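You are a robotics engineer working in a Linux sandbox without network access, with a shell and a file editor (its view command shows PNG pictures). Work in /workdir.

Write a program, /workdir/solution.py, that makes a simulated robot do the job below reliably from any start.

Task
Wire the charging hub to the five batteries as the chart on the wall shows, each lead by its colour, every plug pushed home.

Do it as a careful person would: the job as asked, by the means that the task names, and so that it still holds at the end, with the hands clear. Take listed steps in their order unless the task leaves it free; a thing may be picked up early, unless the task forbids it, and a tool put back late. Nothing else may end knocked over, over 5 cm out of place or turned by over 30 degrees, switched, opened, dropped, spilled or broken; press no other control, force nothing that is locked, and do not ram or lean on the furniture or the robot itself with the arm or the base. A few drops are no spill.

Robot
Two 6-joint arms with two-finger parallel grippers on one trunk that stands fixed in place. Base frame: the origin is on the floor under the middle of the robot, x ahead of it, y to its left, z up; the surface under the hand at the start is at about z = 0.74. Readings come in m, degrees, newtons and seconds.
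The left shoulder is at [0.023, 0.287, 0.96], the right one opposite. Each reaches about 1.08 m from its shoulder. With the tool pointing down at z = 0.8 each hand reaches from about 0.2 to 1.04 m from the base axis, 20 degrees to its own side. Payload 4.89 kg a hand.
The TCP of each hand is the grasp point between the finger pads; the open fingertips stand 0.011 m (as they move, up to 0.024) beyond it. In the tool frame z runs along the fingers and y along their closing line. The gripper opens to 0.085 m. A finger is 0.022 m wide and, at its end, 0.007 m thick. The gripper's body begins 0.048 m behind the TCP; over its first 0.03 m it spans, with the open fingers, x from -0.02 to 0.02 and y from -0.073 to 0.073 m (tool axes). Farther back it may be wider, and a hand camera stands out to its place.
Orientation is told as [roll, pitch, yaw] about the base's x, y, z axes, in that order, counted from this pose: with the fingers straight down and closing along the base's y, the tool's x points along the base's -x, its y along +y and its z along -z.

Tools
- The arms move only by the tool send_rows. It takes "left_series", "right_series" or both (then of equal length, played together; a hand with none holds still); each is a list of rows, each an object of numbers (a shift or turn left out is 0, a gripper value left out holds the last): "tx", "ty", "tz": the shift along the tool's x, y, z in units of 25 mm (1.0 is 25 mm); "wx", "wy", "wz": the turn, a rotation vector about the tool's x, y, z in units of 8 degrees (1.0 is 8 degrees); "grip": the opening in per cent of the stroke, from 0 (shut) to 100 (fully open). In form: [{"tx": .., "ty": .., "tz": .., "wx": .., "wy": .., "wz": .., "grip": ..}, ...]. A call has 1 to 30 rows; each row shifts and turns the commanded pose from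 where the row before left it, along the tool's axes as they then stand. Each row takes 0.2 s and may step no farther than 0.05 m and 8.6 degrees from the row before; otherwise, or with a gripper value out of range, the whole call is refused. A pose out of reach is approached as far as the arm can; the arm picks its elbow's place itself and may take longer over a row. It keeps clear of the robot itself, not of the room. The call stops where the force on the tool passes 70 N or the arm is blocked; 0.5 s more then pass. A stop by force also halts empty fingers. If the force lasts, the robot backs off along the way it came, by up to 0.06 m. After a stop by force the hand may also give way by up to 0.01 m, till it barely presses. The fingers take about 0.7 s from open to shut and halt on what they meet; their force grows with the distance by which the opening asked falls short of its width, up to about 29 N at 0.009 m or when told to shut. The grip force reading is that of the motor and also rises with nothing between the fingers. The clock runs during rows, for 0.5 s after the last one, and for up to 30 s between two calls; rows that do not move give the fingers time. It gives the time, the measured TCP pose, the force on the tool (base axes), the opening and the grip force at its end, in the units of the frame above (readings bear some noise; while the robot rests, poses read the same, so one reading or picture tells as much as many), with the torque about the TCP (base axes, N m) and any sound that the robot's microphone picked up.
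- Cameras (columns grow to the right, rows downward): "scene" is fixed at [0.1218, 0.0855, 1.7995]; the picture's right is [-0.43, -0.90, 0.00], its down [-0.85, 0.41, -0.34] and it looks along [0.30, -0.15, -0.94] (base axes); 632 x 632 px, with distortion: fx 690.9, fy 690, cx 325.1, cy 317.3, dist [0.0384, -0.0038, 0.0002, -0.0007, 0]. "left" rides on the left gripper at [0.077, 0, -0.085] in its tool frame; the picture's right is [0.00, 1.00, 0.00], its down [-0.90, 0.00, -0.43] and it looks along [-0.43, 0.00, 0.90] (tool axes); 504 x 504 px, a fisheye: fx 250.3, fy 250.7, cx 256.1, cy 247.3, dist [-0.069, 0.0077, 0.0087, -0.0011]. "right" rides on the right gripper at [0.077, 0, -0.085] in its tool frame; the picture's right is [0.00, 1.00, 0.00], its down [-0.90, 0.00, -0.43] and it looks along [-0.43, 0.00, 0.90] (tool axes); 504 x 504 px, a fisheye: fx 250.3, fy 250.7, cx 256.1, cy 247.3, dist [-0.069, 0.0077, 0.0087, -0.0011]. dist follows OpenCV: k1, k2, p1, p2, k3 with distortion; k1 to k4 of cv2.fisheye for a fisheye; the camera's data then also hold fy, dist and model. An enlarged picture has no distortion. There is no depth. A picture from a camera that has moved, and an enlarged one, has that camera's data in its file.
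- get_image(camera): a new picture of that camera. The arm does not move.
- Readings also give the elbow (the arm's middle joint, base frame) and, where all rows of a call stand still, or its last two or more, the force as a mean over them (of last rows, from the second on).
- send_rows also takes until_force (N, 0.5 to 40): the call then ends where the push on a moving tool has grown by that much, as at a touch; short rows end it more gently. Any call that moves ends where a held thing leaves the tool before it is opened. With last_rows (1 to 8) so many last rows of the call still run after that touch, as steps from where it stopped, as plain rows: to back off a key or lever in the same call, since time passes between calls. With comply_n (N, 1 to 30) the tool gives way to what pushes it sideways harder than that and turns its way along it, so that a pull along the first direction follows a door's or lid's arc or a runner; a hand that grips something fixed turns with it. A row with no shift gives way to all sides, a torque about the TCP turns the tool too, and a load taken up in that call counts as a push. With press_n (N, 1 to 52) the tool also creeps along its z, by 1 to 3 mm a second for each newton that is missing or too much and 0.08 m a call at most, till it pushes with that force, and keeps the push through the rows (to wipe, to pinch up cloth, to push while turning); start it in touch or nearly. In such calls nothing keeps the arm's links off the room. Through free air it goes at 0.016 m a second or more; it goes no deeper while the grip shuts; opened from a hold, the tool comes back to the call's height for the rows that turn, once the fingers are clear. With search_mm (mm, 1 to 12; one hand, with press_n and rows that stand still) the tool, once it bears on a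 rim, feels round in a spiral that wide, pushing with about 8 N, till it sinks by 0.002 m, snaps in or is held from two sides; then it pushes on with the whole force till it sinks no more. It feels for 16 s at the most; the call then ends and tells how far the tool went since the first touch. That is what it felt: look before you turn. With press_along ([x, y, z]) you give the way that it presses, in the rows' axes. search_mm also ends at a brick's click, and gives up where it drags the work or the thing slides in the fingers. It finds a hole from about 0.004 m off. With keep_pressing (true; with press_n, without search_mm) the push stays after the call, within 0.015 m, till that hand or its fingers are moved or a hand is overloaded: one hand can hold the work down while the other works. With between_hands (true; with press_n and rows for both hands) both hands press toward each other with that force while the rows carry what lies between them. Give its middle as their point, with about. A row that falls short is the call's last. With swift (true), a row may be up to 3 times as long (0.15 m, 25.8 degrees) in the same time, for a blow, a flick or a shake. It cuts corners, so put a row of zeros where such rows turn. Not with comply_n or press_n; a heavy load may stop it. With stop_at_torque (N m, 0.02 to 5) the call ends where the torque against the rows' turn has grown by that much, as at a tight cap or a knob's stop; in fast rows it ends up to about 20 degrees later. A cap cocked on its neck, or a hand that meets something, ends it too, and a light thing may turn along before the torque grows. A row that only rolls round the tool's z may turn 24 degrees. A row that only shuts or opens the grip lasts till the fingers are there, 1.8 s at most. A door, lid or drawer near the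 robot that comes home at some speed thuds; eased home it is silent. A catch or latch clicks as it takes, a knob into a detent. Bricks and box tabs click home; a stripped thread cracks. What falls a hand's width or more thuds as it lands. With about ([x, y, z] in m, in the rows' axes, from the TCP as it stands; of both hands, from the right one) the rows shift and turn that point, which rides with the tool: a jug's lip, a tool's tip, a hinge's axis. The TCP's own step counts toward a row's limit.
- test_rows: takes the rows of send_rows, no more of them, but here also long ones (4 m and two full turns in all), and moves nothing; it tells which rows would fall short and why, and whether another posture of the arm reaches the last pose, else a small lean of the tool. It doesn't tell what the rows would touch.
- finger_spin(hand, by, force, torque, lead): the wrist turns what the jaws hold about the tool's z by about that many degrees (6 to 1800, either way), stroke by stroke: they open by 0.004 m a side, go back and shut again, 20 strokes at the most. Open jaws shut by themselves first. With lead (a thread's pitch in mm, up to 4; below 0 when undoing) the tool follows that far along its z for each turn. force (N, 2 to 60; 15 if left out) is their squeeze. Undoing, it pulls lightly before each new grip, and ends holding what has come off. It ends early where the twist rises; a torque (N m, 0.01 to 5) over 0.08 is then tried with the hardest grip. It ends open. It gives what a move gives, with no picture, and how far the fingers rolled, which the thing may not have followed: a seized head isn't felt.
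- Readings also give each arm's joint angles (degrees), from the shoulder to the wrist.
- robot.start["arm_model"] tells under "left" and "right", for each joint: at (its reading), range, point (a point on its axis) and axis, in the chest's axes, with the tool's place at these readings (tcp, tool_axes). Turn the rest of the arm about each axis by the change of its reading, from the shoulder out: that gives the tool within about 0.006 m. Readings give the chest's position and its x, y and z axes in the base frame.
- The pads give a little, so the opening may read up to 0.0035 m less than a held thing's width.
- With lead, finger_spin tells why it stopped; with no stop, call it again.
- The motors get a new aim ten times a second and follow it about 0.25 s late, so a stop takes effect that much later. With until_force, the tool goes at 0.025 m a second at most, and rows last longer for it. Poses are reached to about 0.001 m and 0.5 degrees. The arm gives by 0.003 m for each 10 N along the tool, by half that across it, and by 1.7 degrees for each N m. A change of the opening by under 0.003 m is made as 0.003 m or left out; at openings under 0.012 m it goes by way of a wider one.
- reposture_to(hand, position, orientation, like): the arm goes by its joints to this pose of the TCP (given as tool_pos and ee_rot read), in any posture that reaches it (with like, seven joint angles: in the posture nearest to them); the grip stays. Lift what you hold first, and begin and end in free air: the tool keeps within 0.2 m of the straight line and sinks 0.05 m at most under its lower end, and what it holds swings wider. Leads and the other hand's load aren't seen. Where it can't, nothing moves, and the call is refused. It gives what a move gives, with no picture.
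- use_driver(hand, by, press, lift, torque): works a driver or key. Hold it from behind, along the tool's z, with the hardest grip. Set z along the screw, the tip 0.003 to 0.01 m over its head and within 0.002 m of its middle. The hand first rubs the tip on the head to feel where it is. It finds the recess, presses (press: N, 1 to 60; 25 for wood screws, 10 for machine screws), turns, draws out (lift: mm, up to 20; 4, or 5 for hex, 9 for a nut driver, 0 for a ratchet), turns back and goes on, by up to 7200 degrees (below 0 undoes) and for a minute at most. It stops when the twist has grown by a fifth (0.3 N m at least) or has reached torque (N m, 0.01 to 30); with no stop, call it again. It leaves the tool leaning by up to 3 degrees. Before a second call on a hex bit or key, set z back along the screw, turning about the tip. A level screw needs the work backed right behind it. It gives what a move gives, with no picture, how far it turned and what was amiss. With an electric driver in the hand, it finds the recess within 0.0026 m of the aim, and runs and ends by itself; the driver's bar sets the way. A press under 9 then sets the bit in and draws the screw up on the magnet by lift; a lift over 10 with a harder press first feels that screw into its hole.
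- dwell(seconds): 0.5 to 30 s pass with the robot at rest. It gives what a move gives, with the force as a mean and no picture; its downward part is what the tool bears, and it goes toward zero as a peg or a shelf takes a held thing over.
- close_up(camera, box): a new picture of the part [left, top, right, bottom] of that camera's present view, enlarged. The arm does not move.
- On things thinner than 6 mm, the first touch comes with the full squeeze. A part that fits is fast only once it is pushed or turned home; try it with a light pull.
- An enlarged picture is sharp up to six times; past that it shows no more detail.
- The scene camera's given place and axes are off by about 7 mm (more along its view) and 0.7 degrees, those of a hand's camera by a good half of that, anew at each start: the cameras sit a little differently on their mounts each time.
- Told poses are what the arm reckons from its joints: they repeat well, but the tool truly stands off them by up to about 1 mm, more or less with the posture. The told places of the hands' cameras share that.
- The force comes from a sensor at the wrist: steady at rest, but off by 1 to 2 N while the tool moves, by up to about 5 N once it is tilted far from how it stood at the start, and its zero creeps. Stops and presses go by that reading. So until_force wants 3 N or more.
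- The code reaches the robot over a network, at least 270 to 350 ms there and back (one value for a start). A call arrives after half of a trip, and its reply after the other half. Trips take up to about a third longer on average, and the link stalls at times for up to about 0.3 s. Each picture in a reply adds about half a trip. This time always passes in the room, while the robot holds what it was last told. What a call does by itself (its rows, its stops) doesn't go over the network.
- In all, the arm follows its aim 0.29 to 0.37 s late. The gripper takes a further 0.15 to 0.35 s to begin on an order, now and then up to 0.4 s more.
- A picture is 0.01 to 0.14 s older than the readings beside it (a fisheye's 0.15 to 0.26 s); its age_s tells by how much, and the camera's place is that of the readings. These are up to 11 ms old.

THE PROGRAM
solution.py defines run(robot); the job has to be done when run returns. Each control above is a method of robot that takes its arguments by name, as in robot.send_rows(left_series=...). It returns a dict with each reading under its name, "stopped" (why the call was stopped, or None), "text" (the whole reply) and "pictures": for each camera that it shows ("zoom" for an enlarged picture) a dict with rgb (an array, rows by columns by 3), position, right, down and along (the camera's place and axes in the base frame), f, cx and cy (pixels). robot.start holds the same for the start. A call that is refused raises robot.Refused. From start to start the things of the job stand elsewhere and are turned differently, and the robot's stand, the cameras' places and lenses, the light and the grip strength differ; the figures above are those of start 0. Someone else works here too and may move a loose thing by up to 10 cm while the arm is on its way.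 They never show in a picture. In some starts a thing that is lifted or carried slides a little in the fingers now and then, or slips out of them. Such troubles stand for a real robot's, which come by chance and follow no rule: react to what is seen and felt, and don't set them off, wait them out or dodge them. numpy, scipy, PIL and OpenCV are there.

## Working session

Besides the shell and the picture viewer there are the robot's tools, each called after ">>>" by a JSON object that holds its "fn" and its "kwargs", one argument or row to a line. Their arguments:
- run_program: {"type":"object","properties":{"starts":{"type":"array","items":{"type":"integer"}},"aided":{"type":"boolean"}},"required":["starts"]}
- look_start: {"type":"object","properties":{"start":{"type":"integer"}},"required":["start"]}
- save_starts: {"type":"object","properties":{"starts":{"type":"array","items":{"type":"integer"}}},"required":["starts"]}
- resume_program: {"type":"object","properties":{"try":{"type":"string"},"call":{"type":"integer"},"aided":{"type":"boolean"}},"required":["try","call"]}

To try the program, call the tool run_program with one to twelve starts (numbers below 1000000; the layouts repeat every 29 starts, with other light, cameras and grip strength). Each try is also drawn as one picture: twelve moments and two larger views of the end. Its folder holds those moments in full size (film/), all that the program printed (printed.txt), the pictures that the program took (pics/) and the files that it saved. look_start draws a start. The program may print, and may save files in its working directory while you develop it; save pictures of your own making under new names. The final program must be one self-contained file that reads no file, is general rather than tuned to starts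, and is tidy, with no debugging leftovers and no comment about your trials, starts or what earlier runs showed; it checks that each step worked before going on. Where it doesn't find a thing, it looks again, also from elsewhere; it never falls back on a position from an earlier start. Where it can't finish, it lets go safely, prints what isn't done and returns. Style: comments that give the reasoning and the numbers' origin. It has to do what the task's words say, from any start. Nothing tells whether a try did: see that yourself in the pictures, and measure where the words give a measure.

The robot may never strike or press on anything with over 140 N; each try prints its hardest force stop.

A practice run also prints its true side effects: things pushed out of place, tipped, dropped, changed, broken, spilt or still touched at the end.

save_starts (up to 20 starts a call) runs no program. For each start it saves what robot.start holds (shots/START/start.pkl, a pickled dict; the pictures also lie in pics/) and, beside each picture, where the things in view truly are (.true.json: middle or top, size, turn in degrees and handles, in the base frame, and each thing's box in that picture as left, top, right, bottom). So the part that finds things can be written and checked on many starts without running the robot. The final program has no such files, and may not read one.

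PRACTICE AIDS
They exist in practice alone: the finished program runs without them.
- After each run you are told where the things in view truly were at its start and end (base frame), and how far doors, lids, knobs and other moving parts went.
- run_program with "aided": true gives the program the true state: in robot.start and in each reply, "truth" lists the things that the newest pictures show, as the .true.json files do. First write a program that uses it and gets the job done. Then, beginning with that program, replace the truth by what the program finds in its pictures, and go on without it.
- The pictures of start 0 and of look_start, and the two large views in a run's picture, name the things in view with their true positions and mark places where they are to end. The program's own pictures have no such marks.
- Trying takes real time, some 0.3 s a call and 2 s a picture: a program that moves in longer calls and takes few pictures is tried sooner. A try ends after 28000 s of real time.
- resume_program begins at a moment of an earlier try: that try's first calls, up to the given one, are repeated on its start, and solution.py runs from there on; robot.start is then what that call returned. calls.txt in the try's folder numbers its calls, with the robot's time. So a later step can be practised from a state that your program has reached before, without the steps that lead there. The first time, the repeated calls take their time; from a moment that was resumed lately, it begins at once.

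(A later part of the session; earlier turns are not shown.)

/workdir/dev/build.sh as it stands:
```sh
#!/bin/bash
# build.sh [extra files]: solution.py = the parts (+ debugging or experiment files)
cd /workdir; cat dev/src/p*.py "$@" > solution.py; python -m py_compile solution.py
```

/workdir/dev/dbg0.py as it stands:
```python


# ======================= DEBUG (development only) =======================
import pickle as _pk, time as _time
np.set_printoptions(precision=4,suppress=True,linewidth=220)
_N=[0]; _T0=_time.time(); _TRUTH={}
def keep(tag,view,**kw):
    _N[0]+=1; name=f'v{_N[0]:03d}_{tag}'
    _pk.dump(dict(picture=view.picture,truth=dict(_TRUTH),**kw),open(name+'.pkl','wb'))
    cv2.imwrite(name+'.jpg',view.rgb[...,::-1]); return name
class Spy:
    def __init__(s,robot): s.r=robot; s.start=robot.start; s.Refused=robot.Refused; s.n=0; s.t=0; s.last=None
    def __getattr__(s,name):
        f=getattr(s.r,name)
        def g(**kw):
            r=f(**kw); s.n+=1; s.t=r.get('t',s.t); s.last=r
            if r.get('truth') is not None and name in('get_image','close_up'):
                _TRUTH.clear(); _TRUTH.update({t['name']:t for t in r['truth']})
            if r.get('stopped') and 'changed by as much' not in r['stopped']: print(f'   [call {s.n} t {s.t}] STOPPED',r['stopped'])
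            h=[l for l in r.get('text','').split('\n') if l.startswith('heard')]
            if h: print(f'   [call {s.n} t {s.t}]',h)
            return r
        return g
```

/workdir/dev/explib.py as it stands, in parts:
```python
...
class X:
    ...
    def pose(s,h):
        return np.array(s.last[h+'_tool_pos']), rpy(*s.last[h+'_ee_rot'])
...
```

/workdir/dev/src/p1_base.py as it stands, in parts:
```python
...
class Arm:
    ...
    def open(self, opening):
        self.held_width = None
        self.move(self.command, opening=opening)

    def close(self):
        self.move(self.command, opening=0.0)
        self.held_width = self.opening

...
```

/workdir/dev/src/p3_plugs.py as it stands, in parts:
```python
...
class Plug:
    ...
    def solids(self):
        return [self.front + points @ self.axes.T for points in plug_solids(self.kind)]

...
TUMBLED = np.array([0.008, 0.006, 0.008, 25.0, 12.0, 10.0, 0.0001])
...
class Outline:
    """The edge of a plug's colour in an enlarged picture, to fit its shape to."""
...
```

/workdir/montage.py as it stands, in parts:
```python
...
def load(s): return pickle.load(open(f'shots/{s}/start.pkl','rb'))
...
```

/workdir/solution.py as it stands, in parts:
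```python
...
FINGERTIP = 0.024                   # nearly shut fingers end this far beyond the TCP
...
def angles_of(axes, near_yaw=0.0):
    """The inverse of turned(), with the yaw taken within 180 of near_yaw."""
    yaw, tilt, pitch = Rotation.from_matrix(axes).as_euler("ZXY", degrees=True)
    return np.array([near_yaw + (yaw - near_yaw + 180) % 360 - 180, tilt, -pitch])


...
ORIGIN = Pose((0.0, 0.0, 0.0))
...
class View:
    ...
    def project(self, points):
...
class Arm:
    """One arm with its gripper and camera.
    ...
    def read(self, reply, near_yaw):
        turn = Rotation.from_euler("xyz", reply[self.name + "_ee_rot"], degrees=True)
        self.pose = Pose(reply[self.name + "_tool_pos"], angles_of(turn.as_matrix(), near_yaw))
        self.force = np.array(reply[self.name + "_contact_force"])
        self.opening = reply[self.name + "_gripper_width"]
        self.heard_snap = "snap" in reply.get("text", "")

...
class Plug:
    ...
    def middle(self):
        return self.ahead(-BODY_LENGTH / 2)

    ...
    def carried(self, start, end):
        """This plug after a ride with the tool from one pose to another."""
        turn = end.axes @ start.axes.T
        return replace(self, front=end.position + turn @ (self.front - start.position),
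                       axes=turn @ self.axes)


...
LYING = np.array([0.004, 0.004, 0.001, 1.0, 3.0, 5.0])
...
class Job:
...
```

```bash
cd /workdir && sed -n 1,330p dev/src/p4_job.py
```

```text
# --- The job -----------------------------------------------------------------
def standing_on(level, point, angles, opening):
    """The pose whose z runs through the point, with a fingertip on the level."""
    pose = Pose(point, angles)
    corners = pose.point([(i * PAD_HALF_WIDTH, j * (opening / 2 + PAD_THICKNESS), FINGERTIP)
                          for i in (-1, 1) for j in (-1, 1)])
    return pose.shifted((level - corners[:, 2].min()) / pose.axes[2, 2] * pose.axes[:, 2])


def holding(held, front, heading):
    """The pose that lays a held plug (given at ORIGIN) level, its front at a place."""
    turn = turned(heading) @ held.axes.T
    return Pose(front - turn @ held.front, angles_of(turn, heading))


def gripped(plug, pose):
    """The plug, given at ORIGIN, once the fingers have shut on it at this pose.

    The pads centre it and turn it square to them.  Tilted pads roll it only
    part of the way, since its edges stick on them; half way is a first guess.
    """
    held = plug.carried(pose, ORIGIN)
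    return replace(held, front=held.front * (1, 0, 1), axes=turned(0, -pose.angles[1] / 2, held.pitch))


def other_end(key):
    return key[0], SMALL if key[1] is WIDE else WIDE


class Job:
    def __init__(self, robot):
        self.robot = robot
        self.arms = {kind: Arm(robot, kind.hand) for kind in KINDS}
        self.bench = BENCH_GUESS
        self.ports = {}             # kind: its five ports
        self.middle = None          # half way between the two middle ports
        self.chart = {}             # (colour, kind): port number
        self.plugged = set()        # the (colour, kind) that sit in their ports
        self.home = set()           # those that the last inspection found pushed home
        self.tries = Counter()      # steps spent on each plug
        self.misses = Counter()     # failures to grip it since it was last moved
        self.tippings = Counter()   # times that it had to be tipped off its side
        self.top = None             # the latest TopView of the bench

    # Getting to know the place

    def find_ports(self):
        """Find both rows of ports and calibrate each hand's camera on its row."""
        # Sights are (distance, yaw, slant, tilt).  Turns about all three axes tell a
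        # shifted camera from shifted ports, two distances tell it from a turned one.
        first_sights = [(0.22, 0, 47, 0), (0.22, 0, 38, 0), (0.22, 0, 30, 0)]
        sights = [(0.20, 35, 45, 0), (0.17, 0, 30, 0), (0.20, -35, 45, 0), (0.20, 0, 38, -22),
                  (0.27, 0, 42, 0), (0.20, 0, 38, 22), (0.18, 0, 42, 0), (0.19, -35, 33, 0),
                  (0.19, 35, 33, 0), (0.26, 0, 30, 0), (0.19, 0, 30, 22), (0.19, 0, 30, -22)]
        for x, y in ((None, None), (0.50, 0.15), (0.60, 0.25), (0.45, 0.30)):
            if x:
                move_together({arm: [arm.command.at_height(1.0), Pose((x, arm.side * y, 1.05))]
                               for arm in self.arms.values()}, STROKE)
            rough = {kind: spot_station(arm.look(), kind)
                     for kind, arm in self.arms.items() if kind not in self.ports}
            middles = {kind: find_port_row(views[0], kind, rough[kind])
                       for kind, views in self.view_rows(rough, first_sights, 1).items()}
            for kind, views in self.view_rows(middles, sights, 6).items():
                result = adjust_ports(views, kind, middles[kind])
                if result:
                    self.ports[kind], self.arms[kind].mount_error = result
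            if len(self.ports) == len(KINDS):
                self.middle = np.mean([ports[2] for ports in self.ports.values()], axis=0)
                self.bench = self.middle[2] - PORT_HEIGHT
                return
        raise GiveUp("the ports of hub and batteries were not found")

    def view_rows(self, middles, sights, count):
        """Pictures of each row from the first few sights that its arm has room for.

        A single one is a first search and shows all, several are enlarged.
        """
        poses, views = {}, {}
        for kind, middle in middles.items():
            candidates = [] if middle is None else [looking_at(middle, *sight) for sight in sights]
            poses[kind] = [pose for pose in candidates if self.arms[kind].has_room(pose)][:count]
        for number in range(max(map(len, poses.values()), default=0)):
            arms = {kind: self.arms[kind] for kind in poses if number < len(poses[kind])}
            move_together({arm: [poses[kind][number]] for kind, arm in arms.items()}, STROKE)
            for kind, arm in arms.items():
                view = arm.look() if count == 1 else arm.zoom(middles[kind], 2 * kind.pitch + 0.01)
                views.setdefault(kind, []).append(view)
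        return views

    def learn_colours(self):
        """Take the bench's colour as each camera sees it."""
        self.withdraw()
        for kind, arm in self.arms.items():
            patch = self.ports[kind][2] - 0.12 * X - PORT_HEIGHT * Z
            tint = chroma(arm.look().rectify(patch, -Y, -X, (0.4, 0.2), 0.004))
            arm.bench_chroma = np.median(tint.real) + 1j * np.median(tint.imag)

    def find_chart(self):
        """Read the chart, which hangs on the wall 0.16 m behind the ports."""
        arm = self.arms[WIDE if self.middle[1] > 0 else SMALL]
        for aside, up, distance in ((0, 0.2, 0.38), (0, 0.25, 0.46), (-0.1, 0.2, 0.38), (0.1, 0.2, 0.38)):
            centre = self.middle + (0.16, aside, up)
            pose = looking_at(centre, distance, 0, 45)
            self.make_room(arm, pose)
            arm.move(pose, opening=STROKE)
            self.chart = read_chart(arm.zoom(centre, 0.24), centre)
            if self.chart:
                return
        raise GiveUp("the chart could not be read")

    def seated(self, key):
        """A plug as it sits when it is home."""
        row = self.ports[key[1]]
        along = row[0] - row[-1]
        return Plug(*key, row[self.chart[key]], turned(np.degrees(np.arctan2(-along[0], along[1]))))

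    def anchor(self, key):
        """Where a plug's cord is fixed, if the lead's other end is plugged in."""
        return self.seated(other_end(key)).tail if other_end(key) in self.plugged else None

    # Looking at the leads

    def survey(self, **lookout):
        """The plugs that lie loose on the bench; also notes which sit in their ports."""
        self.withdraw(**lookout)
        level = self.bench + 0.006      # between the tops of cords and of plugs
        self.top = TopView([arm.look() for arm in self.arms.values()],
                           (self.middle[0] - 0.11, self.middle[1], level), (1.26, 0.4), 0.0015)
        in_port = {}
        for key in self.chart:
            body = [self.top.shows_at(self.seated(key).ahead(-back)) for back in (0.008, 0.016, 0.024)]
            if (np.median(self.top.sample(self.top.strength[key[0]], body)) > 0.5) != (key in self.plugged):
                self.check_port(key)    # a tug on its cord may have pulled it out
            if key in self.plugged:
                in_port[key] = body[1]
        loose = []
        for colour in COLOURS:
            wanted = [kind for kind in KINDS if (colour, kind) not in self.plugged]
            plugs = [plug for plug in (self.top.plugs(colour) if wanted else [])
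                     if all(np.linalg.norm(plug.middle - place) > 0.02
                            for key, place in in_port.items() if key[0] == colour)][:len(wanted)]
            if len(plugs) == len(wanted):
                plugs.sort(key=lambda plug: (plug.kind is SMALL, -plug.front[1]))
                plugs = [replace(plug, kind=kind) for plug, kind in zip(plugs, wanted)]
            loose += plugs
        return loose

    def hidden_plugs(self):
        """Stand-ins for plugs that don't show, placed where their cords are lost."""
        plugs = []
        for key in self.chart:
            if key not in self.plugged and other_end(key) in self.plugged:
                for place in self.top.trace_cord(self.seated(other_end(key)))[-1:]:
                    axes = turned(place.heading + 180)
                    plugs.append(Plug(*key, place.point + (BODY_LENGTH + SLEEVE_LENGTH) * axes[:, 0], axes))
        return plugs

    def examine(self, arm, plug):
        """The plug as an enlarged picture shows it, with that picture from above."""
        view = arm.zoom(plug.middle, 0.045)
        top = TopView([view], np.append(plug.middle[:2], self.bench + 0.006), (0.12, 0.12), 0.001)
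        rough = min(top.plugs(plug.colour), default=None,
                    key=lambda seen: np.linalg.norm(seen.front - plug.front))
        kinds = [kind for kind in KINDS if (plug.colour, kind) not in self.plugged]
        return rough and fit_loose_plug(view, rough, kinds, self.bench), top

    def check_port(self, key):
        """The plug as it sits in its port, or None.

        The guess is a plug that has stopped before its snap, 3 mm short; from
        there its reflection in the hub's face doesn't mislead the fit.
        """
        guess = self.seated(key).moved(-0.0035 * X)
        plug, share = Outline(self.arms[key[1]].zoom(guess.middle, 0.035), guess).fit(guess, IN_PORT)
        if share < 0.35:
            self.plugged.discard(key)
            return None
        self.plugged.add(key)
        return plug

    def inspect(self):
        """Look closely at all ports; gives the plugs that sit there but aren't home."""
        self.withdraw()
        move_together({arm: [looking_at(self.ports[kind][2], 0.2, 0, 28)]
                       for kind, arm in self.arms.items()}, STROKE)
        plugs = [plug for plug in map(self.check_port, self.chart) if plug]
        self.home = {plug.key for plug in plugs
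                     if self.seated(plug.key).front[0] - plug.front[0] < 0.0012}    # of 3 mm of snap
        return [plug for plug in plugs if plug.key not in self.home]

    # Planning

    def clearance(self, pose, opening):
        """How far the gripper stays from hub, batteries and plugs in their ports."""
        boxes = []      # x from, x to, middle y, half length, height
        for kind, ports in self.ports.items():
            length, depth, height = kind.box
            x, y, _ = ports[2]
            boxes.append((x, x + depth, y, length / 2, height))
            if kind is SMALL:       # the batteries stand in a low tray
                boxes.append((x - 0.005, x + depth, y, length / 2 + 0.012, 0.012))
        for key in self.plugged:
            x, y, _ = self.seated(key).front
            boxes.append((x - 0.045, x, y, 0.009, PORT_HEIGHT + BODY_THICKNESS / 2))
        x, y, z = pose.point(gripper_points(opening)).T
        return min(np.max([near - x, x - far, abs(y - middle) - half, z - self.bench - top], axis=0).min()
                   for near, far, middle, half, top in boxes)

    def fitting_poses(self, arm, point, yaws, slants, opening):
        """Poses with these yaws and (tilt, lean) that take the fingers down round a point."""
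        for tilt, lean in slants:
            for yaw in yaws:
                # A leaning pad grips with its rear corner, so it stands farther forward.
                place = point + 0.0002 * lean * turned(yaw)[:, 0]
                pose = standing_on(self.bench, place, (yaw, tilt, lean), opening)
                if arm.has_room(pose) and self.clearance(pose, opening) > 0.0025:
                    yield pose

    def grips(self, plug, top=None):
        """The ways (arm, pose) to pick a plug up, the best first.

        Tilting the hand clears hub and batteries, tilting or leaning it keeps
        the wrist off the shoulder.  But a tilt lifts one finger: past max_tilt,
        or with the other one standing on a cord, it squeezes the plug out.  Only
        the full tilt lifts that finger over a cord on its own side.
        """
        blocked, cord_at_left, cord_at_right = top.crowding(plug) if top else (False,) * 3
        if blocked:
            return []
        slants, tilt = [(0, 0)], plug.kind.max_tilt
        if cord_at_left != cord_at_right:
            slants += [(tilt if cord_at_left else -tilt, 0)]
        elif not cord_at_left:
            slants += [(share * tilt, 0) for share in (0.55, -0.55, 1, -1)]
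            slants += [(tilt, lean) for lean in (14, 27) for tilt in (0, 8, -8)]
        yaws, sign = [plug.heading], np.sign(plug.heading)
        if abs(plug.heading) > 120:
            # The last joint ends near half a turn: go round the other way, or stay
            # 10 degrees short, which the play between the fingers allows.
            yaws += [plug.heading - sign * less for less in (360, 10, 350)]
        arms = self.arms[plug.kind], self.arms[other_end(plug.key)[1]]
        return [(arm, pose) for arm in arms for pose in self.fitting_poses(
            arm, plug.ahead(-GRIP_PLACE), yaws, slants, plug.kind.width + 2 * GRIP_PLAY)]

    def distance_to_face(self, plug):
        """From the plug to the nearer of hub and batteries, if it lies before one."""
        return min([ports[2][0] - plug.middle[0] for kind, ports in self.ports.items()
                    if abs(plug.middle[1] - ports[2][1]) < kind.box[0] / 2 + 0.035], default=1.0)

    def urgency(self, plug, loose):
        """How good it is to take this plug next; the weights only rank the reasons.

        Worst is to plug in above a loose plug, which the cord would then bury.
        Next come a plug that has first to be freed, and one whose cord would
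        lift another loose lead.  Of the rest, those near the ports go first, and
        a lead is finished before its free end is dragged about any further.
        """
        def buries(upper, lower):
            ahead, aside, _ = self.seated(upper.key).front - lower.ahead(-GRIP_PLACE)
            return (upper is not lower and abs(aside) < 0.04) * np.interp(ahead, (0.08, 0.2), (1, 0))

        score = (2 * sum(buries(other, plug) for other in loose) + 1.5 * (self.anchor(plug.key) is not None)
                 + 8 * (plug.middle[0] - self.middle[0]) - 0.7 * self.tries[plug.key])
        grips = self.grips(plug, self.top)
        if not grips:
            return score - (2 if self.distance_to_face(plug) < NEAR_FACE else 5)
        arm, pose = grips[0]
        lifts = [length for colour, length in self.top.covers(plug).items()
                 if any(other.colour == colour for other in loose)]
        return (score - 8 * sum(buries(plug, other) for other in loose)
                - np.interp(min(lifts, default=1.0), (0.05, 0.15), (3, 0))
                - 3 * (arm is not self.arms[plug.kind]) - 0.04 * abs(pose.angles[1:]).sum()
                - any(self.top.crowding(plug)))

    def free_places(self, plug):
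        """Places on the bench where the plug would be easy to grip, the best first."""
        x, y = np.meshgrid(self.middle[0] - np.arange(0.085, 0.21, 0.015),     # the edge is at 0.26
                           self.middle[1] + np.arange(-0.42, 0.42, 0.015))
        places = np.column_stack([x.ravel(), y.ravel(), np.full(x.size, self.bench + BODY_THICKNESS / 2)])
        clutter = cv2.GaussianBlur(self.top.foreign(plug.colour), (0, 0), 0.014 / self.top.resolution)
        costs = 3 * self.top.sample(clutter, places) + np.linalg.norm(places - plug.middle, axis=1)
        anchor = self.anchor(plug.key)
        return [place for place in places[np.argsort(costs)]
                if self.arms[plug.kind].has_room(Pose(place - 0.02 * X))
                and (anchor is None or 0.4 < np.linalg.norm(place - anchor) / CORD_LENGTH < 0.88)]

    # Moving

    def raised(self, pose):
        return pose.at_height(max(pose.position[2], self.bench + TRAVEL_HEIGHT))

    def withdraw(self, back=0.07, out=0.12, height=0.23):
        """Lift both hands clear, to where each sees its half of the bench."""
        paths = {}
        for kind, arm in self.arms.items():
            x, y, _ = self.ports[kind][2]
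            lookout = Pose((x - back, y + arm.side * out, self.bench + height))
            if arm.command.gap(lookout) > 0.01:
                paths[arm] = [self.raised(arm.command), lookout]
        if paths:
            move_together(paths)

    def make_room(self, arm, pose):
        """Send the other hand outward if this one is to come within 0.32 m of it."""
        other = next(other for other in self.arms.values() if other is not arm)
        lack = 0.34 - other.side * (other.command.position[1] - pose.position[1])
        if lack > 0.02:
            other.shift(lack * other.side * Y)

    def go_over(self, arm, pose, opening):
        """Take an empty hand to travel height over a pose, if it can go down there."""
        self.make_room(arm, pose)
        path = self.raised(arm.command), self.raised(pose)
        return arm.can_reach(*path, pose) and arm.move(*path, opening=opening)

    def touch_down(self, arm, pose, beyond=0.004):
        """Go down to a pose by feel; gives how far above it the fingers met something."""
        down = pose.axes[:, 2]
        if not arm.move(self.raised(pose), pose.shifted(-0.03 * down), pose.shifted(-0.016 * down)):
            return np.inf
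        arm.move(pose.shifted(beyond * down), step=0.0018, until_force=TOUCH)
        return arm.pose.position[2] - pose.position[2]

    def let_go(self, arm, opening):
        """Open no wider than that, so as not to touch a neighbour, and leave upward."""
        arm.open(opening)
        clear = arm.command.shifted(-0.02 * arm.command.axes[:, 2])
        arm.move(clear, self.raised(clear))

    def carry(self, arm, held, goal):
```

```bash
cd /workdir && sed -n 330,640p dev/src/p4_job.py; cat dev/off.py
```

```text
    def carry(self, arm, held, goal):
        """Take a held plug over the top to a pose; true if it is still held there."""
        self.make_room(arm, goal)
        start, over = self.raised(arm.command), self.raised(goal)
        if not (arm.holds and arm.can_reach(start, over, goal)):
            return False
        anchor = self.anchor(held.key)
        if anchor is None or np.linalg.norm(goal.position - anchor) < 0.7 * CORD_LENGTH:
            return arm.move(start, over, goal, goal) and arm.holds
        # Little slack is left: go the last 0.1 m by feel, in case the cord is caught.
        near = next(pose for pose in arm.steps([start, over])
                    if np.linalg.norm(pose.position - over.position) < 0.1)
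        return arm.move(start, near) and arm.move(over, goal, goal, until_force=12) and arm.holds

    # Handling loose plugs

    def pick_up(self, plug):
        """Grip and lift a plug: (arm, the plug as held at ORIGIN), or None.

        The hand closes only on a plug that it has just seen from above, for the
        survey is coarse and someone may have moved the plug since.
        """
        key, arm, top = plug.key, None, None
        for _ in range(4):
            for next_arm, pose in self.grips(plug, top)[:6]:
                if next_arm is arm and arm.command.gap(self.raised(pose)) < 0.03:
                    if arm.can_reach(self.raised(pose), pose):
                        return self.close_on(arm, plug, pose, cord_beside=any(top.crowding(plug)))
                    continue
                if arm not in (None, next_arm):
                    self.withdraw()
                if self.go_over(next_arm, pose, plug.kind.width + 2 * GRIP_PLAY):
                    arm = next_arm
                    break
            else:
                self.misses[key] += 1   # no way to grip it: a second try would be no use
                return None
            plug, top = self.examine(arm, plug)
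            if plug is None:
                return None
        return None

    def close_on(self, arm, plug, pose, cord_beside):
        """Go down and grip; the opening tells whether plug, and nothing else, is held."""
        width, opening = plug.kind.width, plug.kind.width + 2 * GRIP_PLAY
        upright = not pose.angles[1:].any()
        if abs(arm.opening - opening) > 0.002:
            arm.open(opening)
        height = self.touch_down(arm, pose)
        if height < (0.0055 if upright else 0.002):     # upright fingers may stand on a cord
            may_pinch = upright and height < 0.003
            if not (may_pinch and cord_beside):
                arm.close()
            if may_pinch and (cord_beside or arm.opening > width + 0.0009):
                arm.move(arm.command.shifted(0.0045 * Z), opening=opening)      # above any cord
                arm.close()
            if min(abs(arm.opening - width), abs(arm.opening - BODY_THICKNESS)) < 0.0015:
                held = gripped(plug, arm.pose)
                # Backing off slackens the cord and draws the blade from under others.
                clear = arm.command.shifted(-0.02 * pose.axes[:, 2])
                back = clear.shifted(-0.015 * turned(plug.heading)[:, 0])
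                clear = back if self.clearance(back, width) > 0.002 else clear
                arm.move(clear, self.raised(clear))
                return arm, held
        self.let_go(arm, opening)
        return None

    def put_down(self, arm, held, plug):
        """Lay a held plug on a free place near where it lay, or else back there."""
        on_its_side = arm.held_width < BODY_THICKNESS + 0.0015
        heading = np.clip(plug.heading, -110, 110)      # well within the last joint's range
        for middle in [*self.free_places(plug)[:3], np.append(plug.middle[:2], self.bench + 0.005)]:
            pose = holding(held, middle + BODY_LENGTH / 2 * turned(heading)[:, 0], heading)
            if self.clearance(pose, 0.03) > 0.002 and self.carry(arm, held, pose.shifted(0.016 * Z)):
                arm.shift(-0.02 * Z, step=0.0018, until_force=TOUCH)
                if on_its_side:
                    self.tip_over(arm, plug, heading)
                break
        self.let_go(arm, max(arm.opening, held.kind.width + 2 * GRIP_PLAY))

    def tip_over(self, arm, plug, heading):
        """Lay a plug flat that stands on its side between the fingers.

        A fingertip sweeps across, just higher than a flat plug.  A twisted cord
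        turns the plug back, so each time it is tipped the other way.
        """
        self.tippings[plug.colour] += 1
        opening, side = 0.02, (-1) ** self.tippings[plug.colour]
        arm.open(opening)
        pose = standing_on(self.bench + BODY_THICKNESS + 0.0012, arm.command.point(0.02 * Z),
                           (heading, 0, 0), opening)
        end = pose.shifted(side * 0.026 * turned(heading)[:, 1])
        if self.clearance(end, opening) > 0.002:
            arm.move(pose, end, step=0.006)

    def drag_out(self, plug):
        """Draw a plug that lies too near the ports outward under the fingertips.

        The pads grip its top better than the bench grips its underside.  Turned
        this way the hand is narrow enough to come within 20 mm of the ports.
        """
        opening, distance = 0.006, self.distance_to_face(plug)
        if distance > NEAR_FACE:
            return False
        for along in (0.0, -0.008, 0.008):
            point = plug.middle + along * plug.axes[:, 0] + min(0.003, distance - 0.0205) * X
            pose = standing_on(self.bench + BODY_THICKNESS, point, (0, 0, 0), opening)
            arm = self.arms[WIDE if point[1] > self.middle[1] else SMALL]
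            if self.clearance(pose, opening) > 0.002 and self.go_over(arm, pose, opening):
                if -0.0025 < self.touch_down(arm, pose) < 0.006:
                    # 2.5 mm more press with about 8 N; some of the way is lost by slip.
                    pressed = arm.command.shifted(-0.0025 * Z)
                    arm.move(pressed, pressed.shifted(-1.15 * (0.072 - distance) * X), step=0.004)
                arm.move(self.raised(arm.command))
                return True
        return False

    def tow_routes(self, plug, opening):
        """(arm, where to grip the cord, where to take it), nearest to the plug first."""
        foreign, places = self.top.foreign(plug.colour), self.free_places(plug)
        for cord in self.top.trace_cord(plug)[2::2]:
            if not cord.shows or self.top.cut_out(foreign, cord.point, cord.heading, (0.03, 0.038)).any():
                continue
            arm = self.arms[WIDE if cord.point[1] > self.middle[1] else SMALL]
            yaw = (cord.heading + 100) % 180 - 100      # a cord can be gripped either way round
            for pose in islice(self.fitting_poses(arm, cord.point, [yaw], [(0, 0), (6, 0), (-6, 0)], opening), 1):
                for place in places:
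                    way = place - plug.middle
                    turn = (np.degrees(np.arctan2(-way[1], -way[0])) - cord.heading + 180) % 360 - 180
                    if abs(turn) > 65 or np.linalg.norm(way) < 0.035:
                        continue
                    # The plug trails behind the fingers, so they go on past its new place.
                    beyond = place + np.linalg.norm(cord.point - plug.middle) * unit(way)
                    end = standing_on(self.bench + 0.008, beyond, (yaw + turn, 0, 0), opening)
                    if beyond[0] < self.middle[0] - 0.05 and arm.has_room(end) and self.clearance(end, opening) > 0.005:
                        yield arm, pose, end
                        break

    def tow(self, plug):
        """Pull a plug to a free place by its cord."""
        opening = 0.018
        for arm, pose, end in islice(self.tow_routes(plug, opening), 6):
            self.make_room(arm, end)
            path = pose.shifted(0.02 * Z), end.shifted(0.015 * Z), end
            if arm.can_reach(self.raised(pose), *path) and self.go_over(arm, pose, opening):
                if self.touch_down(arm, self.onto_cord(arm, pose, plug.colour)) < 0.002:
                    arm.close()
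                    if arm.opening < 2 * CORD_RADIUS + 0.001 and arm.move(path[0]):
                        arm.move(*path[1:], until_force=6)      # not so hard as to unplug its other end
                self.let_go(arm, opening)
                return True
        return False

    def onto_cord(self, arm, pose, colour):
        """The pose, shifted sideways to where a look from above shows the cord."""
        point = np.append(pose.point(FINGERTIP * Z)[:2], self.bench + CORD_RADIUS)
        top = TopView([arm.zoom(point, 0.04)], point, (0.08, 0.08), 0.001)
        across = top.cut_out(top.strength[colour], point, pose.angles[0], (0.016, 0.04)).mean(1)
        score, (right, _) = best_match(cv2.blur(across[None], (3, 1)))
        shifted = pose.shifted(-right * top.resolution * turned(pose.angles[0])[:, 1])
        return shifted if score > 0.3 and self.clearance(shifted, arm.opening) > 0.002 else pose

    # Plugging in

    def plug_in(self, arm, held):
        """Push a held plug home in its port and let go; false if it stays in the hand."""
        kind, seated = held.kind, self.seated(held.key)
        port, (ahead, left, _) = seated.front, seated.axes.T

        def pose_at(tip):
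            return holding(held, tip - kind.blade * ahead, seated.heading)

        def tip_miss():
            return held.carried(ORIGIN, arm.pose).tip - port

        # From here the camera sees plug and port in one picture, so that its own
        # errors drop out.  A leaning hand must hold the plug lower for that.
        if not self.carry(arm, held, pose_at(port - 0.012 * ahead - 0.00015 * abs(held.pitch) * Z)):
            return False
        held, view = self.measure_hold(arm, held, HELD)
        seen_port = find_port(view, kind, port, 0.004, margin=0.001)
        port = port if seen_port is None else (port + seen_port) / 2
        # A port takes a blade that is about 1 mm off, so these aims cover twice that.
        for number, (aside, up) in enumerate(((0, 0), (0, 0), (0, -1.4), (0, 1.4), (1, 0), (-1, 0))):
            if number:
                # Touching the face above the port tells the camera how far away the plug is.
                arm.move(pose_at(port - 0.006 * ahead + 0.005 * Z))
                arm.shift(0.014 * ahead, step=0.0012, until_force=TOUCH)
                held, _ = self.measure_hold(arm, held, SLID, lambda plug: (plug.tip - port) @ ahead / 0.0004)
                arm.shift(-0.005 * ahead)
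            if not (held and arm.holds and self.clearance(pose_at(port + kind.blade * ahead), kind.width) > 0.0005):
                return False
            aim = 0.001 * (aside * left + up * Z)
            arm.move(pose_at(port + aim - 0.006 * ahead))
            arm.shift(aim - 0.003 * ahead - tip_miss())     # the arm misses by up to 1 mm
            if self.push_home(arm, kind, ahead, lambda: tip_miss() @ ahead):
                self.let_go(arm, kind.width + 2 * GRIP_PLAY)
                self.plugged.add(held.key)
                return True
        return False

    @staticmethod
    def measure_hold(arm, held, spread, contact=None):
        """How the plug sits in the fingers now, for it may have slid; and the picture."""
        guess = held.carried(ORIGIN, arm.pose)
        view = arm.zoom(guess.ahead(-0.012), 0.032)
        seen, share = Outline(view, guess).fit(guess, spread, contact)
        return seen.carried(arm.pose, ORIGIN) if share > 0.4 else None, view

    @staticmethod
    def push_home(arm, kind, ahead, depth):
        """Push the plug in; true if it is fast, else it is drawn out again.

        The blade slides in freely up to the catch, 3 mm from home.  Only if a
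        light push gets it that far follows a firm one, just over the 30 N that
        a plug may need.  A plug that snaps is home; else a light pull tells.
        """
        arm.shift((kind.blade + 0.006 - depth()) * ahead, step=0.0012, until_force=9)
        at_catch = depth() > kind.blade - 0.0045
        if at_catch and not arm.heard_snap:
            arm.shift(0.016 * ahead, step=0.0012, until_force=31)
        snapped = arm.heard_snap
        arm.relax()
        if snapped:
            return True
        pull = {"step": 0.0015, "until_force": 6} if at_catch else {}
        return not arm.shift(-(depth() + 0.006) * ahead, **pull) and at_catch and arm.holds

    def plug_in_again(self, plug):
        """Take a plug out that sits short in its port, and push it in anew."""
        arm, opening = self.arms[plug.kind], plug.kind.width + 2 * GRIP_PLAY
        pose = standing_on(plug.middle[2] - BODY_THICKNESS / 2, plug.ahead(-GRIP_PLACE),
                           (plug.heading, 0, 0), opening)
        self.withdraw()
        if not self.go_over(arm, pose, opening):
            return
        if self.touch_down(arm, pose, beyond=0.0) < 0.003:
            arm.close()
            if abs(arm.opening - plug.kind.width) < 0.0015:
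                held = gripped(plug, arm.pose)
                arm.shift(-0.015 * plug.axes[:, 0], step=0.003)
                self.plugged.discard(plug.key)
                if not self.plug_in(arm, held):
                    self.put_down(arm, held, plug.moved(-0.07 * X))
                return
        self.let_go(arm, opening)

    # The whole

    def work_on(self, plug):
        """One step for this plug: plug it in, or make it easier to take."""
        self.tries[plug.key] += 1
        if self.misses[plug.key] >= 2:
            ways = self.drag_out, self.tow
            if any(way(plug) for way in (ways if self.tries[plug.key] % 3 else ways[::-1])):
                self.misses[plug.key] = 0
                return
        grip = self.pick_up(plug)
        if grip is None:
            self.misses[plug.key] += 1
            return
        self.misses[plug.key] = 0
        arm, held = grip
        if arm.held_width < BODY_THICKNESS + 0.0015 or not self.plug_in(arm, held):
            self.put_down(arm, held, plug)

    def wire(self):
        self.find_ports()
        self.learn_colours()
        self.find_chart()
        for _ in range(MAX_STEPS):
            if len(self.plugged) == len(self.chart):
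                short = self.inspect()
                if len(self.home) == len(self.chart):
                    return
                if short:
                    self.plug_in_again(short[0])
                    continue
            loose = self.survey() or self.survey(back=0.02, out=0.02, height=0.32) or self.hidden_plugs()
            if loose:
                self.work_on(max(loose, key=lambda plug: self.urgency(plug, loose)))
            elif len(self.plugged) < len(self.chart):
                break
        self.inspect()
        raise GiveUp("some plugs could not be found, gripped or pushed home")

    def stand_clear(self):
        """End with open hands, well above everything."""
        for arm in self.arms.values():
            if arm.held_width is not None:
                self.let_go(arm, arm.opening + 2 * GRIP_PLAY)
        if self.middle is not None:
            self.withdraw()


def run(robot):
    job = Job(robot)
    try:
        job.wire()
    except (GiveUp, robot.Refused) as reason:
        print(f"Stopped early: {reason}.")
        for colour, kind in ((colour, kind) for colour in COLOURS for kind in KINDS):
            if (colour, kind) not in job.home:
                print(f"Not done: the {colour} lead's {kind.name} plug is not known to be home.")
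    job.stand_clear()
import glob,pickle,time,sys
for f in sorted(glob.glob('/workdir/dev/src/p*.py')): exec(open(f).read())
np.set_printoptions(precision=4,suppress=True,linewidth=220)
KN={k.name:k for k in KINDS}
def L(f): return pickle.load(open(f,'rb'))
def draw(view,plug,im=None,col=(255,255,255)):
    im=view.rgb.copy() if im is None else im
    for s in plug.solids()[:2]:
        cv2.polylines(im,[cv2.convexHull((view.project(s)*16).astype(np.int32))],True,col,1,cv2.LINE_AA,4)
    return im
def sheet(ims,cols,out,S=None):
    if S: ims=[cv2.resize(i,(S,int(S*i.shape[0]/i.shape[1])),interpolation=cv2.INTER_AREA) for i in ims]
    ims=list(ims)
    while len(ims)%cols: ims.append(ims[0]*0)
    cv2.imwrite(out,np.vstack([np.hstack(ims[i:i+cols]) for i in range(0,len(ims),cols)])[...,::-1])

def V(d): return View(d['picture'],d['err'],d['chroma'])
def roll(p): return np.degrees(np.arctan2(p.axes[2,1],p.axes[2,2]))
```

```bash
cd /workdir && cat > dev/dbg.py <<'EOF'

import sys as _sys
def _fmt(v):
    if isinstance(v,Plug): return f'<{v.colour} {v.kind.name} {np.round(v.middle*1000,1)} a{np.round(angles_of(v.axes),1)}>'
    if isinstance(v,Pose): return f'<{np.round(v.position*1000,1)} {np.round(v.angles,1)}>'
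    if isinstance(v,Arm): return v.name
    if isinstance(v,Kind): return v.name
    if isinstance(v,(View,TopView)): return '_'
    if isinstance(v,(tuple,list)): return '('+', '.join(map(_fmt,v))+')'
    if isinstance(v,(float,np.floating)): return f'{v:.4f}'
    return str(v)
_D=[0]; _J=[None]
def _say(*a): print(f'{_J[0].robot.n:4d} {_J[0].robot.t:6.1f} '+'  '*_D[0]+' '.join(map(_fmt,a)),flush=True)
def _trace(cls,name,before=True,extra=None):
    f=getattr(cls,name)
    def g(self,*a,**k):
        if before: _say(name,*a)
        _D[0]+=1
        try: r=f(self,*a,**k)
        finally: _D[0]-=1
        _say(name,'->',r,*(extra(self,a,r) if extra else ())); return r
    setattr(cls,name,g)
def _true(p):
    t=_TRUTH.get(f'{p.colour} {p.kind.name} plug')
    if not t: return ()
    return ('err',np.round(((p.tip+p.tail)/2-t['centre'])*1000,1),'true yaw',(t['yaw']+270)%360-180,'tilt',t['tilt'],t['foot_top_z'])
_zoom,_look=Arm.zoom,Arm.look
def _z(self,p,r):
    v=_zoom(self,p,r); v.name=keep(_sys._getframe(1).f_code.co_name.strip('<>'),v,err=self.mount_error,chroma=self.bench_chroma,pose=(self.pose.position,self.pose.angles),point=p,bench=_J[0].bench); return v
def _l(self):
    v=_look(self); j=_J[0]; v.name=keep('look_'+self.name,v,err=self.mount_error,chroma=self.bench_chroma,ports={k.name:p for k,p in j.ports.items()},home=[(c,k.name) for c,k in j.plugged],chart={(c,k.name):n for (c,k),n in j.chart.items()}); return v
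Arm.zoom,Arm.look=_z,_l
def _draw(view,p,guess,**kw):
    im=view.rgb.copy()
    for q in p.solids()[:2]: cv2.polylines(im,[cv2.convexHull((view.project(q)*16).astype(np.int32))],True,(255,255,255),1,cv2.LINE_AA,4)
    cv2.imwrite(view.name+'.jpg',im[...,::-1])
    d=_pk.load(open(view.name+'.pkl','rb')); d['guess']=(guess.colour,guess.kind.name,guess.front,guess.axes); d.update(kw); _pk.dump(d,open(view.name+'.pkl','wb'))
_fit=Outline.fit; _best=[0]
def _f(self,guess,spread,contact=None):
    p,s=_fit(self,guess,spread,contact)
    if spread is LYING or spread is TUMBLED: p.__dict__['share']=s
    else:
        _say('fit',self.view.name,p,round(s,2),'moved',np.round((p.front-guess.front)@guess.axes*1000,1),*_true(p)); _draw(self.view,p,guess)
    return p,s
Outline.fit=_f
_fl=fit_loose_plug
def fit_loose_plug(view,rough,kinds,bench):
    p=_fl(view,rough,kinds,bench)
    if p: _say('loose',view.name,p,round(p.__dict__.get('share',0),2),*_true(p))
    else: _say('loose NONE',view.name,rough)
    _draw(view,p or rough,rough,kinds=[k.name for k in kinds]); return p
_fp=find_port
def find_port(view,kind,guess,reach,margin=0.003):
    r=_fp(view,kind,guess,reach,margin)
    if margin<0.003: _say('port',None if r is None else np.round((r-guess)*1000,2))
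    return r
_mv=Arm.move
def _m(self,*path,**k):
    r=_mv(self,*path,**k); fr=_sys._getframe(1)
    if fr.f_code.co_name in('shift','relax'): fr=fr.f_back
    who=fr.f_code.co_name
    if who=='close': _say('close ->',self.opening,_J[0].robot.last.get(self.name+'_grip_force'),'z',round((self.pose.position[2]-FINGERTIP-_J[0].bench)*1000,1))
    elif who in('push_home','plug_in'):
        L=(fr if who=='plug_in' else fr.f_back).f_locals
        if L['held']: _say(' ',k.get('until_force',''),r,'tip',np.round((L['held'].carried(ORIGIN,self.pose).tip-L['port'])*1000,1),np.round(self.pose.angles,1),'F',self.force,self.opening)
    elif not r and 'until_force' not in k: _say('MOVE FAILED',who,self,self.pose,path[-1],self.force)
    elif not r and who in('carry','tow'): _say('FORCE STOP',who,self,self.pose,path[-1],self.force)
    return r
Arm.move=_m
_cr=Arm.can_reach
def _c(self,*p):
    r=_cr(self,*p)
    if not r: _say('NO REACH',self,p[-1],[v[:150] for k,v in _J[0].robot.last.items() if 'fall short' in k])
    return r
Arm.can_reach=_c
for _n in('work_on','put_down','drag_out','tow','plug_in','inspect','tip_over','plug_in_again','hidden_plugs'): _trace(Job,_n)
_trace(Job,'touch_down',False,lambda s,a,r:(a[0],a[1]))
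_trace(Job,'find_ports',False,lambda s,a,r:([p[[0,4]].ravel() for p in s.ports.values()],[x.mount_error for x in s.arms.values()]))
_trace(Job,'find_chart',False,lambda s,a,r:(''.join(f'{c[0]}{k.labels[n]} ' for (c,k),n in sorted(s.chart.items())),))
_sv=Job.survey
def _s(self,**k):
    r=_sv(self,**k)
    _say('survey',f'v{_N[0]:03d} real {_time.time()-_T0:.0f}',' '.join(f'{p.colour[0]}{p.kind.name[0].upper()}({(p.middle[0]-self.middle[0])*1000:.0f},{p.middle[1]*1000:.0f},{p.heading:.0f})' for p in r),'' if len(r)+len(self.plugged)==10 else 'MISSING')
    return r
Job.survey=_s
_run=run
def run(robot):
    robot=Spy(robot); init=Job.__init__
    def i(self,r): init(self,r); _J[0]=self
    Job.__init__=i
    import io,contextlib
    log=open('log.txt','w'); real=_sys.stdout
    try:
        with contextlib.redirect_stdout(log): _run(robot)
    finally:
        log.close(); T=open('log.txt').read(); j=_J[0]
        print('home',len(j.home),'steps',sum(j.tries.values()),'drags',T.count('drag_out <'),'tows',T.count('tow <'),'putdowns',T.count('put_down ->'),'tips',T.count('tip_over ->'),'snaps',T.count('heard: snap'),'pops',T.count('heard: pop'),'failedmoves',T.count('MOVE FAILED'),'real',round(_time.time()-_T0))
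        for l in T.split('\n'):
            if l.startswith('Not done') or l.startswith('Stopped') or 'STOPPED' in l: print(l[:170])
EOF
dev/build.sh dev/dbg0.py dev/dbg.py && python -m pyflakes solution.py 2>/dev/null | head; ls; nproc
```

```text
__pycache__
dev
montage.py
pics
runs
shots
solution.py
start0
v
2
```

>>> {"fn": "run_program", "kwargs": {
  "starts": [0,6],
  "aided": true
}}

```text
start 0: the program ran to its end; ended at 872 s after 555 calls; force stops 0; side effects: none; picture: runs/012_start0/film.png
truly, at the start (base frame, m): red lead middle [0.41, 0.037, 0.742]; red wide plug middle [0.384, 0.31, 0.744], turned 6.0 degrees; red small plug middle [0.437, -0.235, 0.744], turned -174.0 degrees; blue lead middle [0.302, -0.145, 0.742]; blue wide plug middle [0.299, 0.129, 0.744], turned 0.0 degrees; blue small plug middle [0.302, -0.417, 0.744], turned -180.0 degrees; yellow lead middle [0.429, -0.079, 0.743]; yellow wide plug middle [0.415, 0.191, 0.744], turned 8.0 degrees; yellow small plug middle [0.426, -0.35, 0.744], turned -179.0 degrees; green lead middle [0.373, -0.151, 0.742]; green wide plug middle [0.346, 0.122, 0.744], turned 6.0 degrees; green small plug middle [0.401, -0.422, 0.744], turned -174.0 degrees; orange lead middle [0.312, 0.085, 0.743]; orange wide plug middle [0.326, 0.359, 0.744], turned -3.0 degrees; orange small plug middle [0.266, -0.181, 0.745], turned 157.0 degrees
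truly, at the end (base frame, m): red lead middle [0.378, -0.017, 0.751]; red wide plug middle [0.476, 0.171, 0.776], turned -90.0 degrees; red small plug middle [0.475, -0.215, 0.776], turned -90.0 degrees; blue lead middle [0.348, -0.012, 0.756]; blue wide plug middle [0.477, 0.133, 0.776], turned -90.0 degrees; blue small plug middle [0.475, -0.103, 0.776], turned -90.0 degrees; yellow lead middle [0.393, -0.115, 0.754]; yellow wide plug middle [0.476, 0.095, 0.776], turned -90.0 degrees; yellow small plug middle [0.475, -0.327, 0.776], turned -90.0 degrees; green lead middle [0.343, -0.041, 0.754]; green wide plug middle [0.476, 0.057, 0.776], turned -90.0 degrees; green small plug middle [0.475, -0.159, 0.776], turned -90.0 degrees; orange lead middle [0.352, -0.118, 0.754]; orange wide plug middle [0.476, 0.019, 0.777], turned -90.0 degrees; orange small plug middle [0.475, -0.271, 0.776], turned -90.0 degrees
home 10 steps 14 drags 0 tows 0 putdowns 4 tips 0 snaps 10 pops 0 failedmoves 0 real 1894

start 6: the program ran to its end; ended at 1180 s after 777 calls; force stops 0; side effects: none; picture: runs/012_start6/film.png
truly, at the start (base frame, m): red lead middle [0.499, -0.106, 0.742]; red wide plug middle [0.499, 0.168, 0.744], turned 0.0 degrees; red small plug middle [0.498, -0.38, 0.744], turned 180.0 degrees; blue lead middle [0.314, -0.269, 0.742]; blue wide plug middle [0.341, 0.001, 0.744], turned -13.0 degrees; blue small plug middle [0.323, -0.542, 0.744], turned -178.0 degrees; yellow lead middle [0.445, -0.149, 0.742]; yellow wide plug middle [0.459, 0.125, 0.744], turned -3.0 degrees; yellow small plug middle [0.431, -0.422, 0.744], turned 177.0 degrees; green lead middle [0.337, -0.179, 0.744]; green wide plug middle [0.313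, 0.085, 0.744], turned -15.0 degrees; green small plug middle [0.348, -0.446, 0.744], turned -177.0 degrees; orange lead middle [0.364, -0.072, 0.742]; orange wide plug middle [0.375, 0.202, 0.744], turned -2.0 degrees; orange small plug middle [0.353, -0.345, 0.744], turned 178.0 degrees
truly, at the end (base frame, m): red lead middle [0.426, -0.123, 0.752]; red wide plug middle [0.526, 0.071, 0.776], turned -89.0 degrees; red small plug middle [0.525, -0.315, 0.776], turned -90.0 degrees; blue lead middle [0.393, -0.086, 0.756]; blue wide plug middle [0.526, 0.033, 0.776], turned -90.0 degrees; blue small plug middle [0.525, -0.203, 0.776], turned -90.0 degrees; yellow lead middle [0.441, -0.216, 0.753]; yellow wide plug middle [0.526, -0.005, 0.776], turned -90.0 degrees; yellow small plug middle [0.525, -0.427, 0.776], turned -90.0 degrees; green lead middle [0.39, -0.153, 0.755]; green wide plug middle [0.526, -0.043, 0.776], turned -90.0 degrees; green small plug middle [0.525, -0.259, 0.776], turned -90.0 degrees; orange lead middle [0.4, -0.221, 0.754]; orange wide plug middle [0.526, -0.081, 0.776], turned -90.0 degrees; orange small plug middle [0.525, -0.371, 0.776], turned -90.0 degrees
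home 10 steps 18 drags 0 tows 0 putdowns 8 tips 0 snaps 10 pops 0 failedmoves 0 real 2802
```

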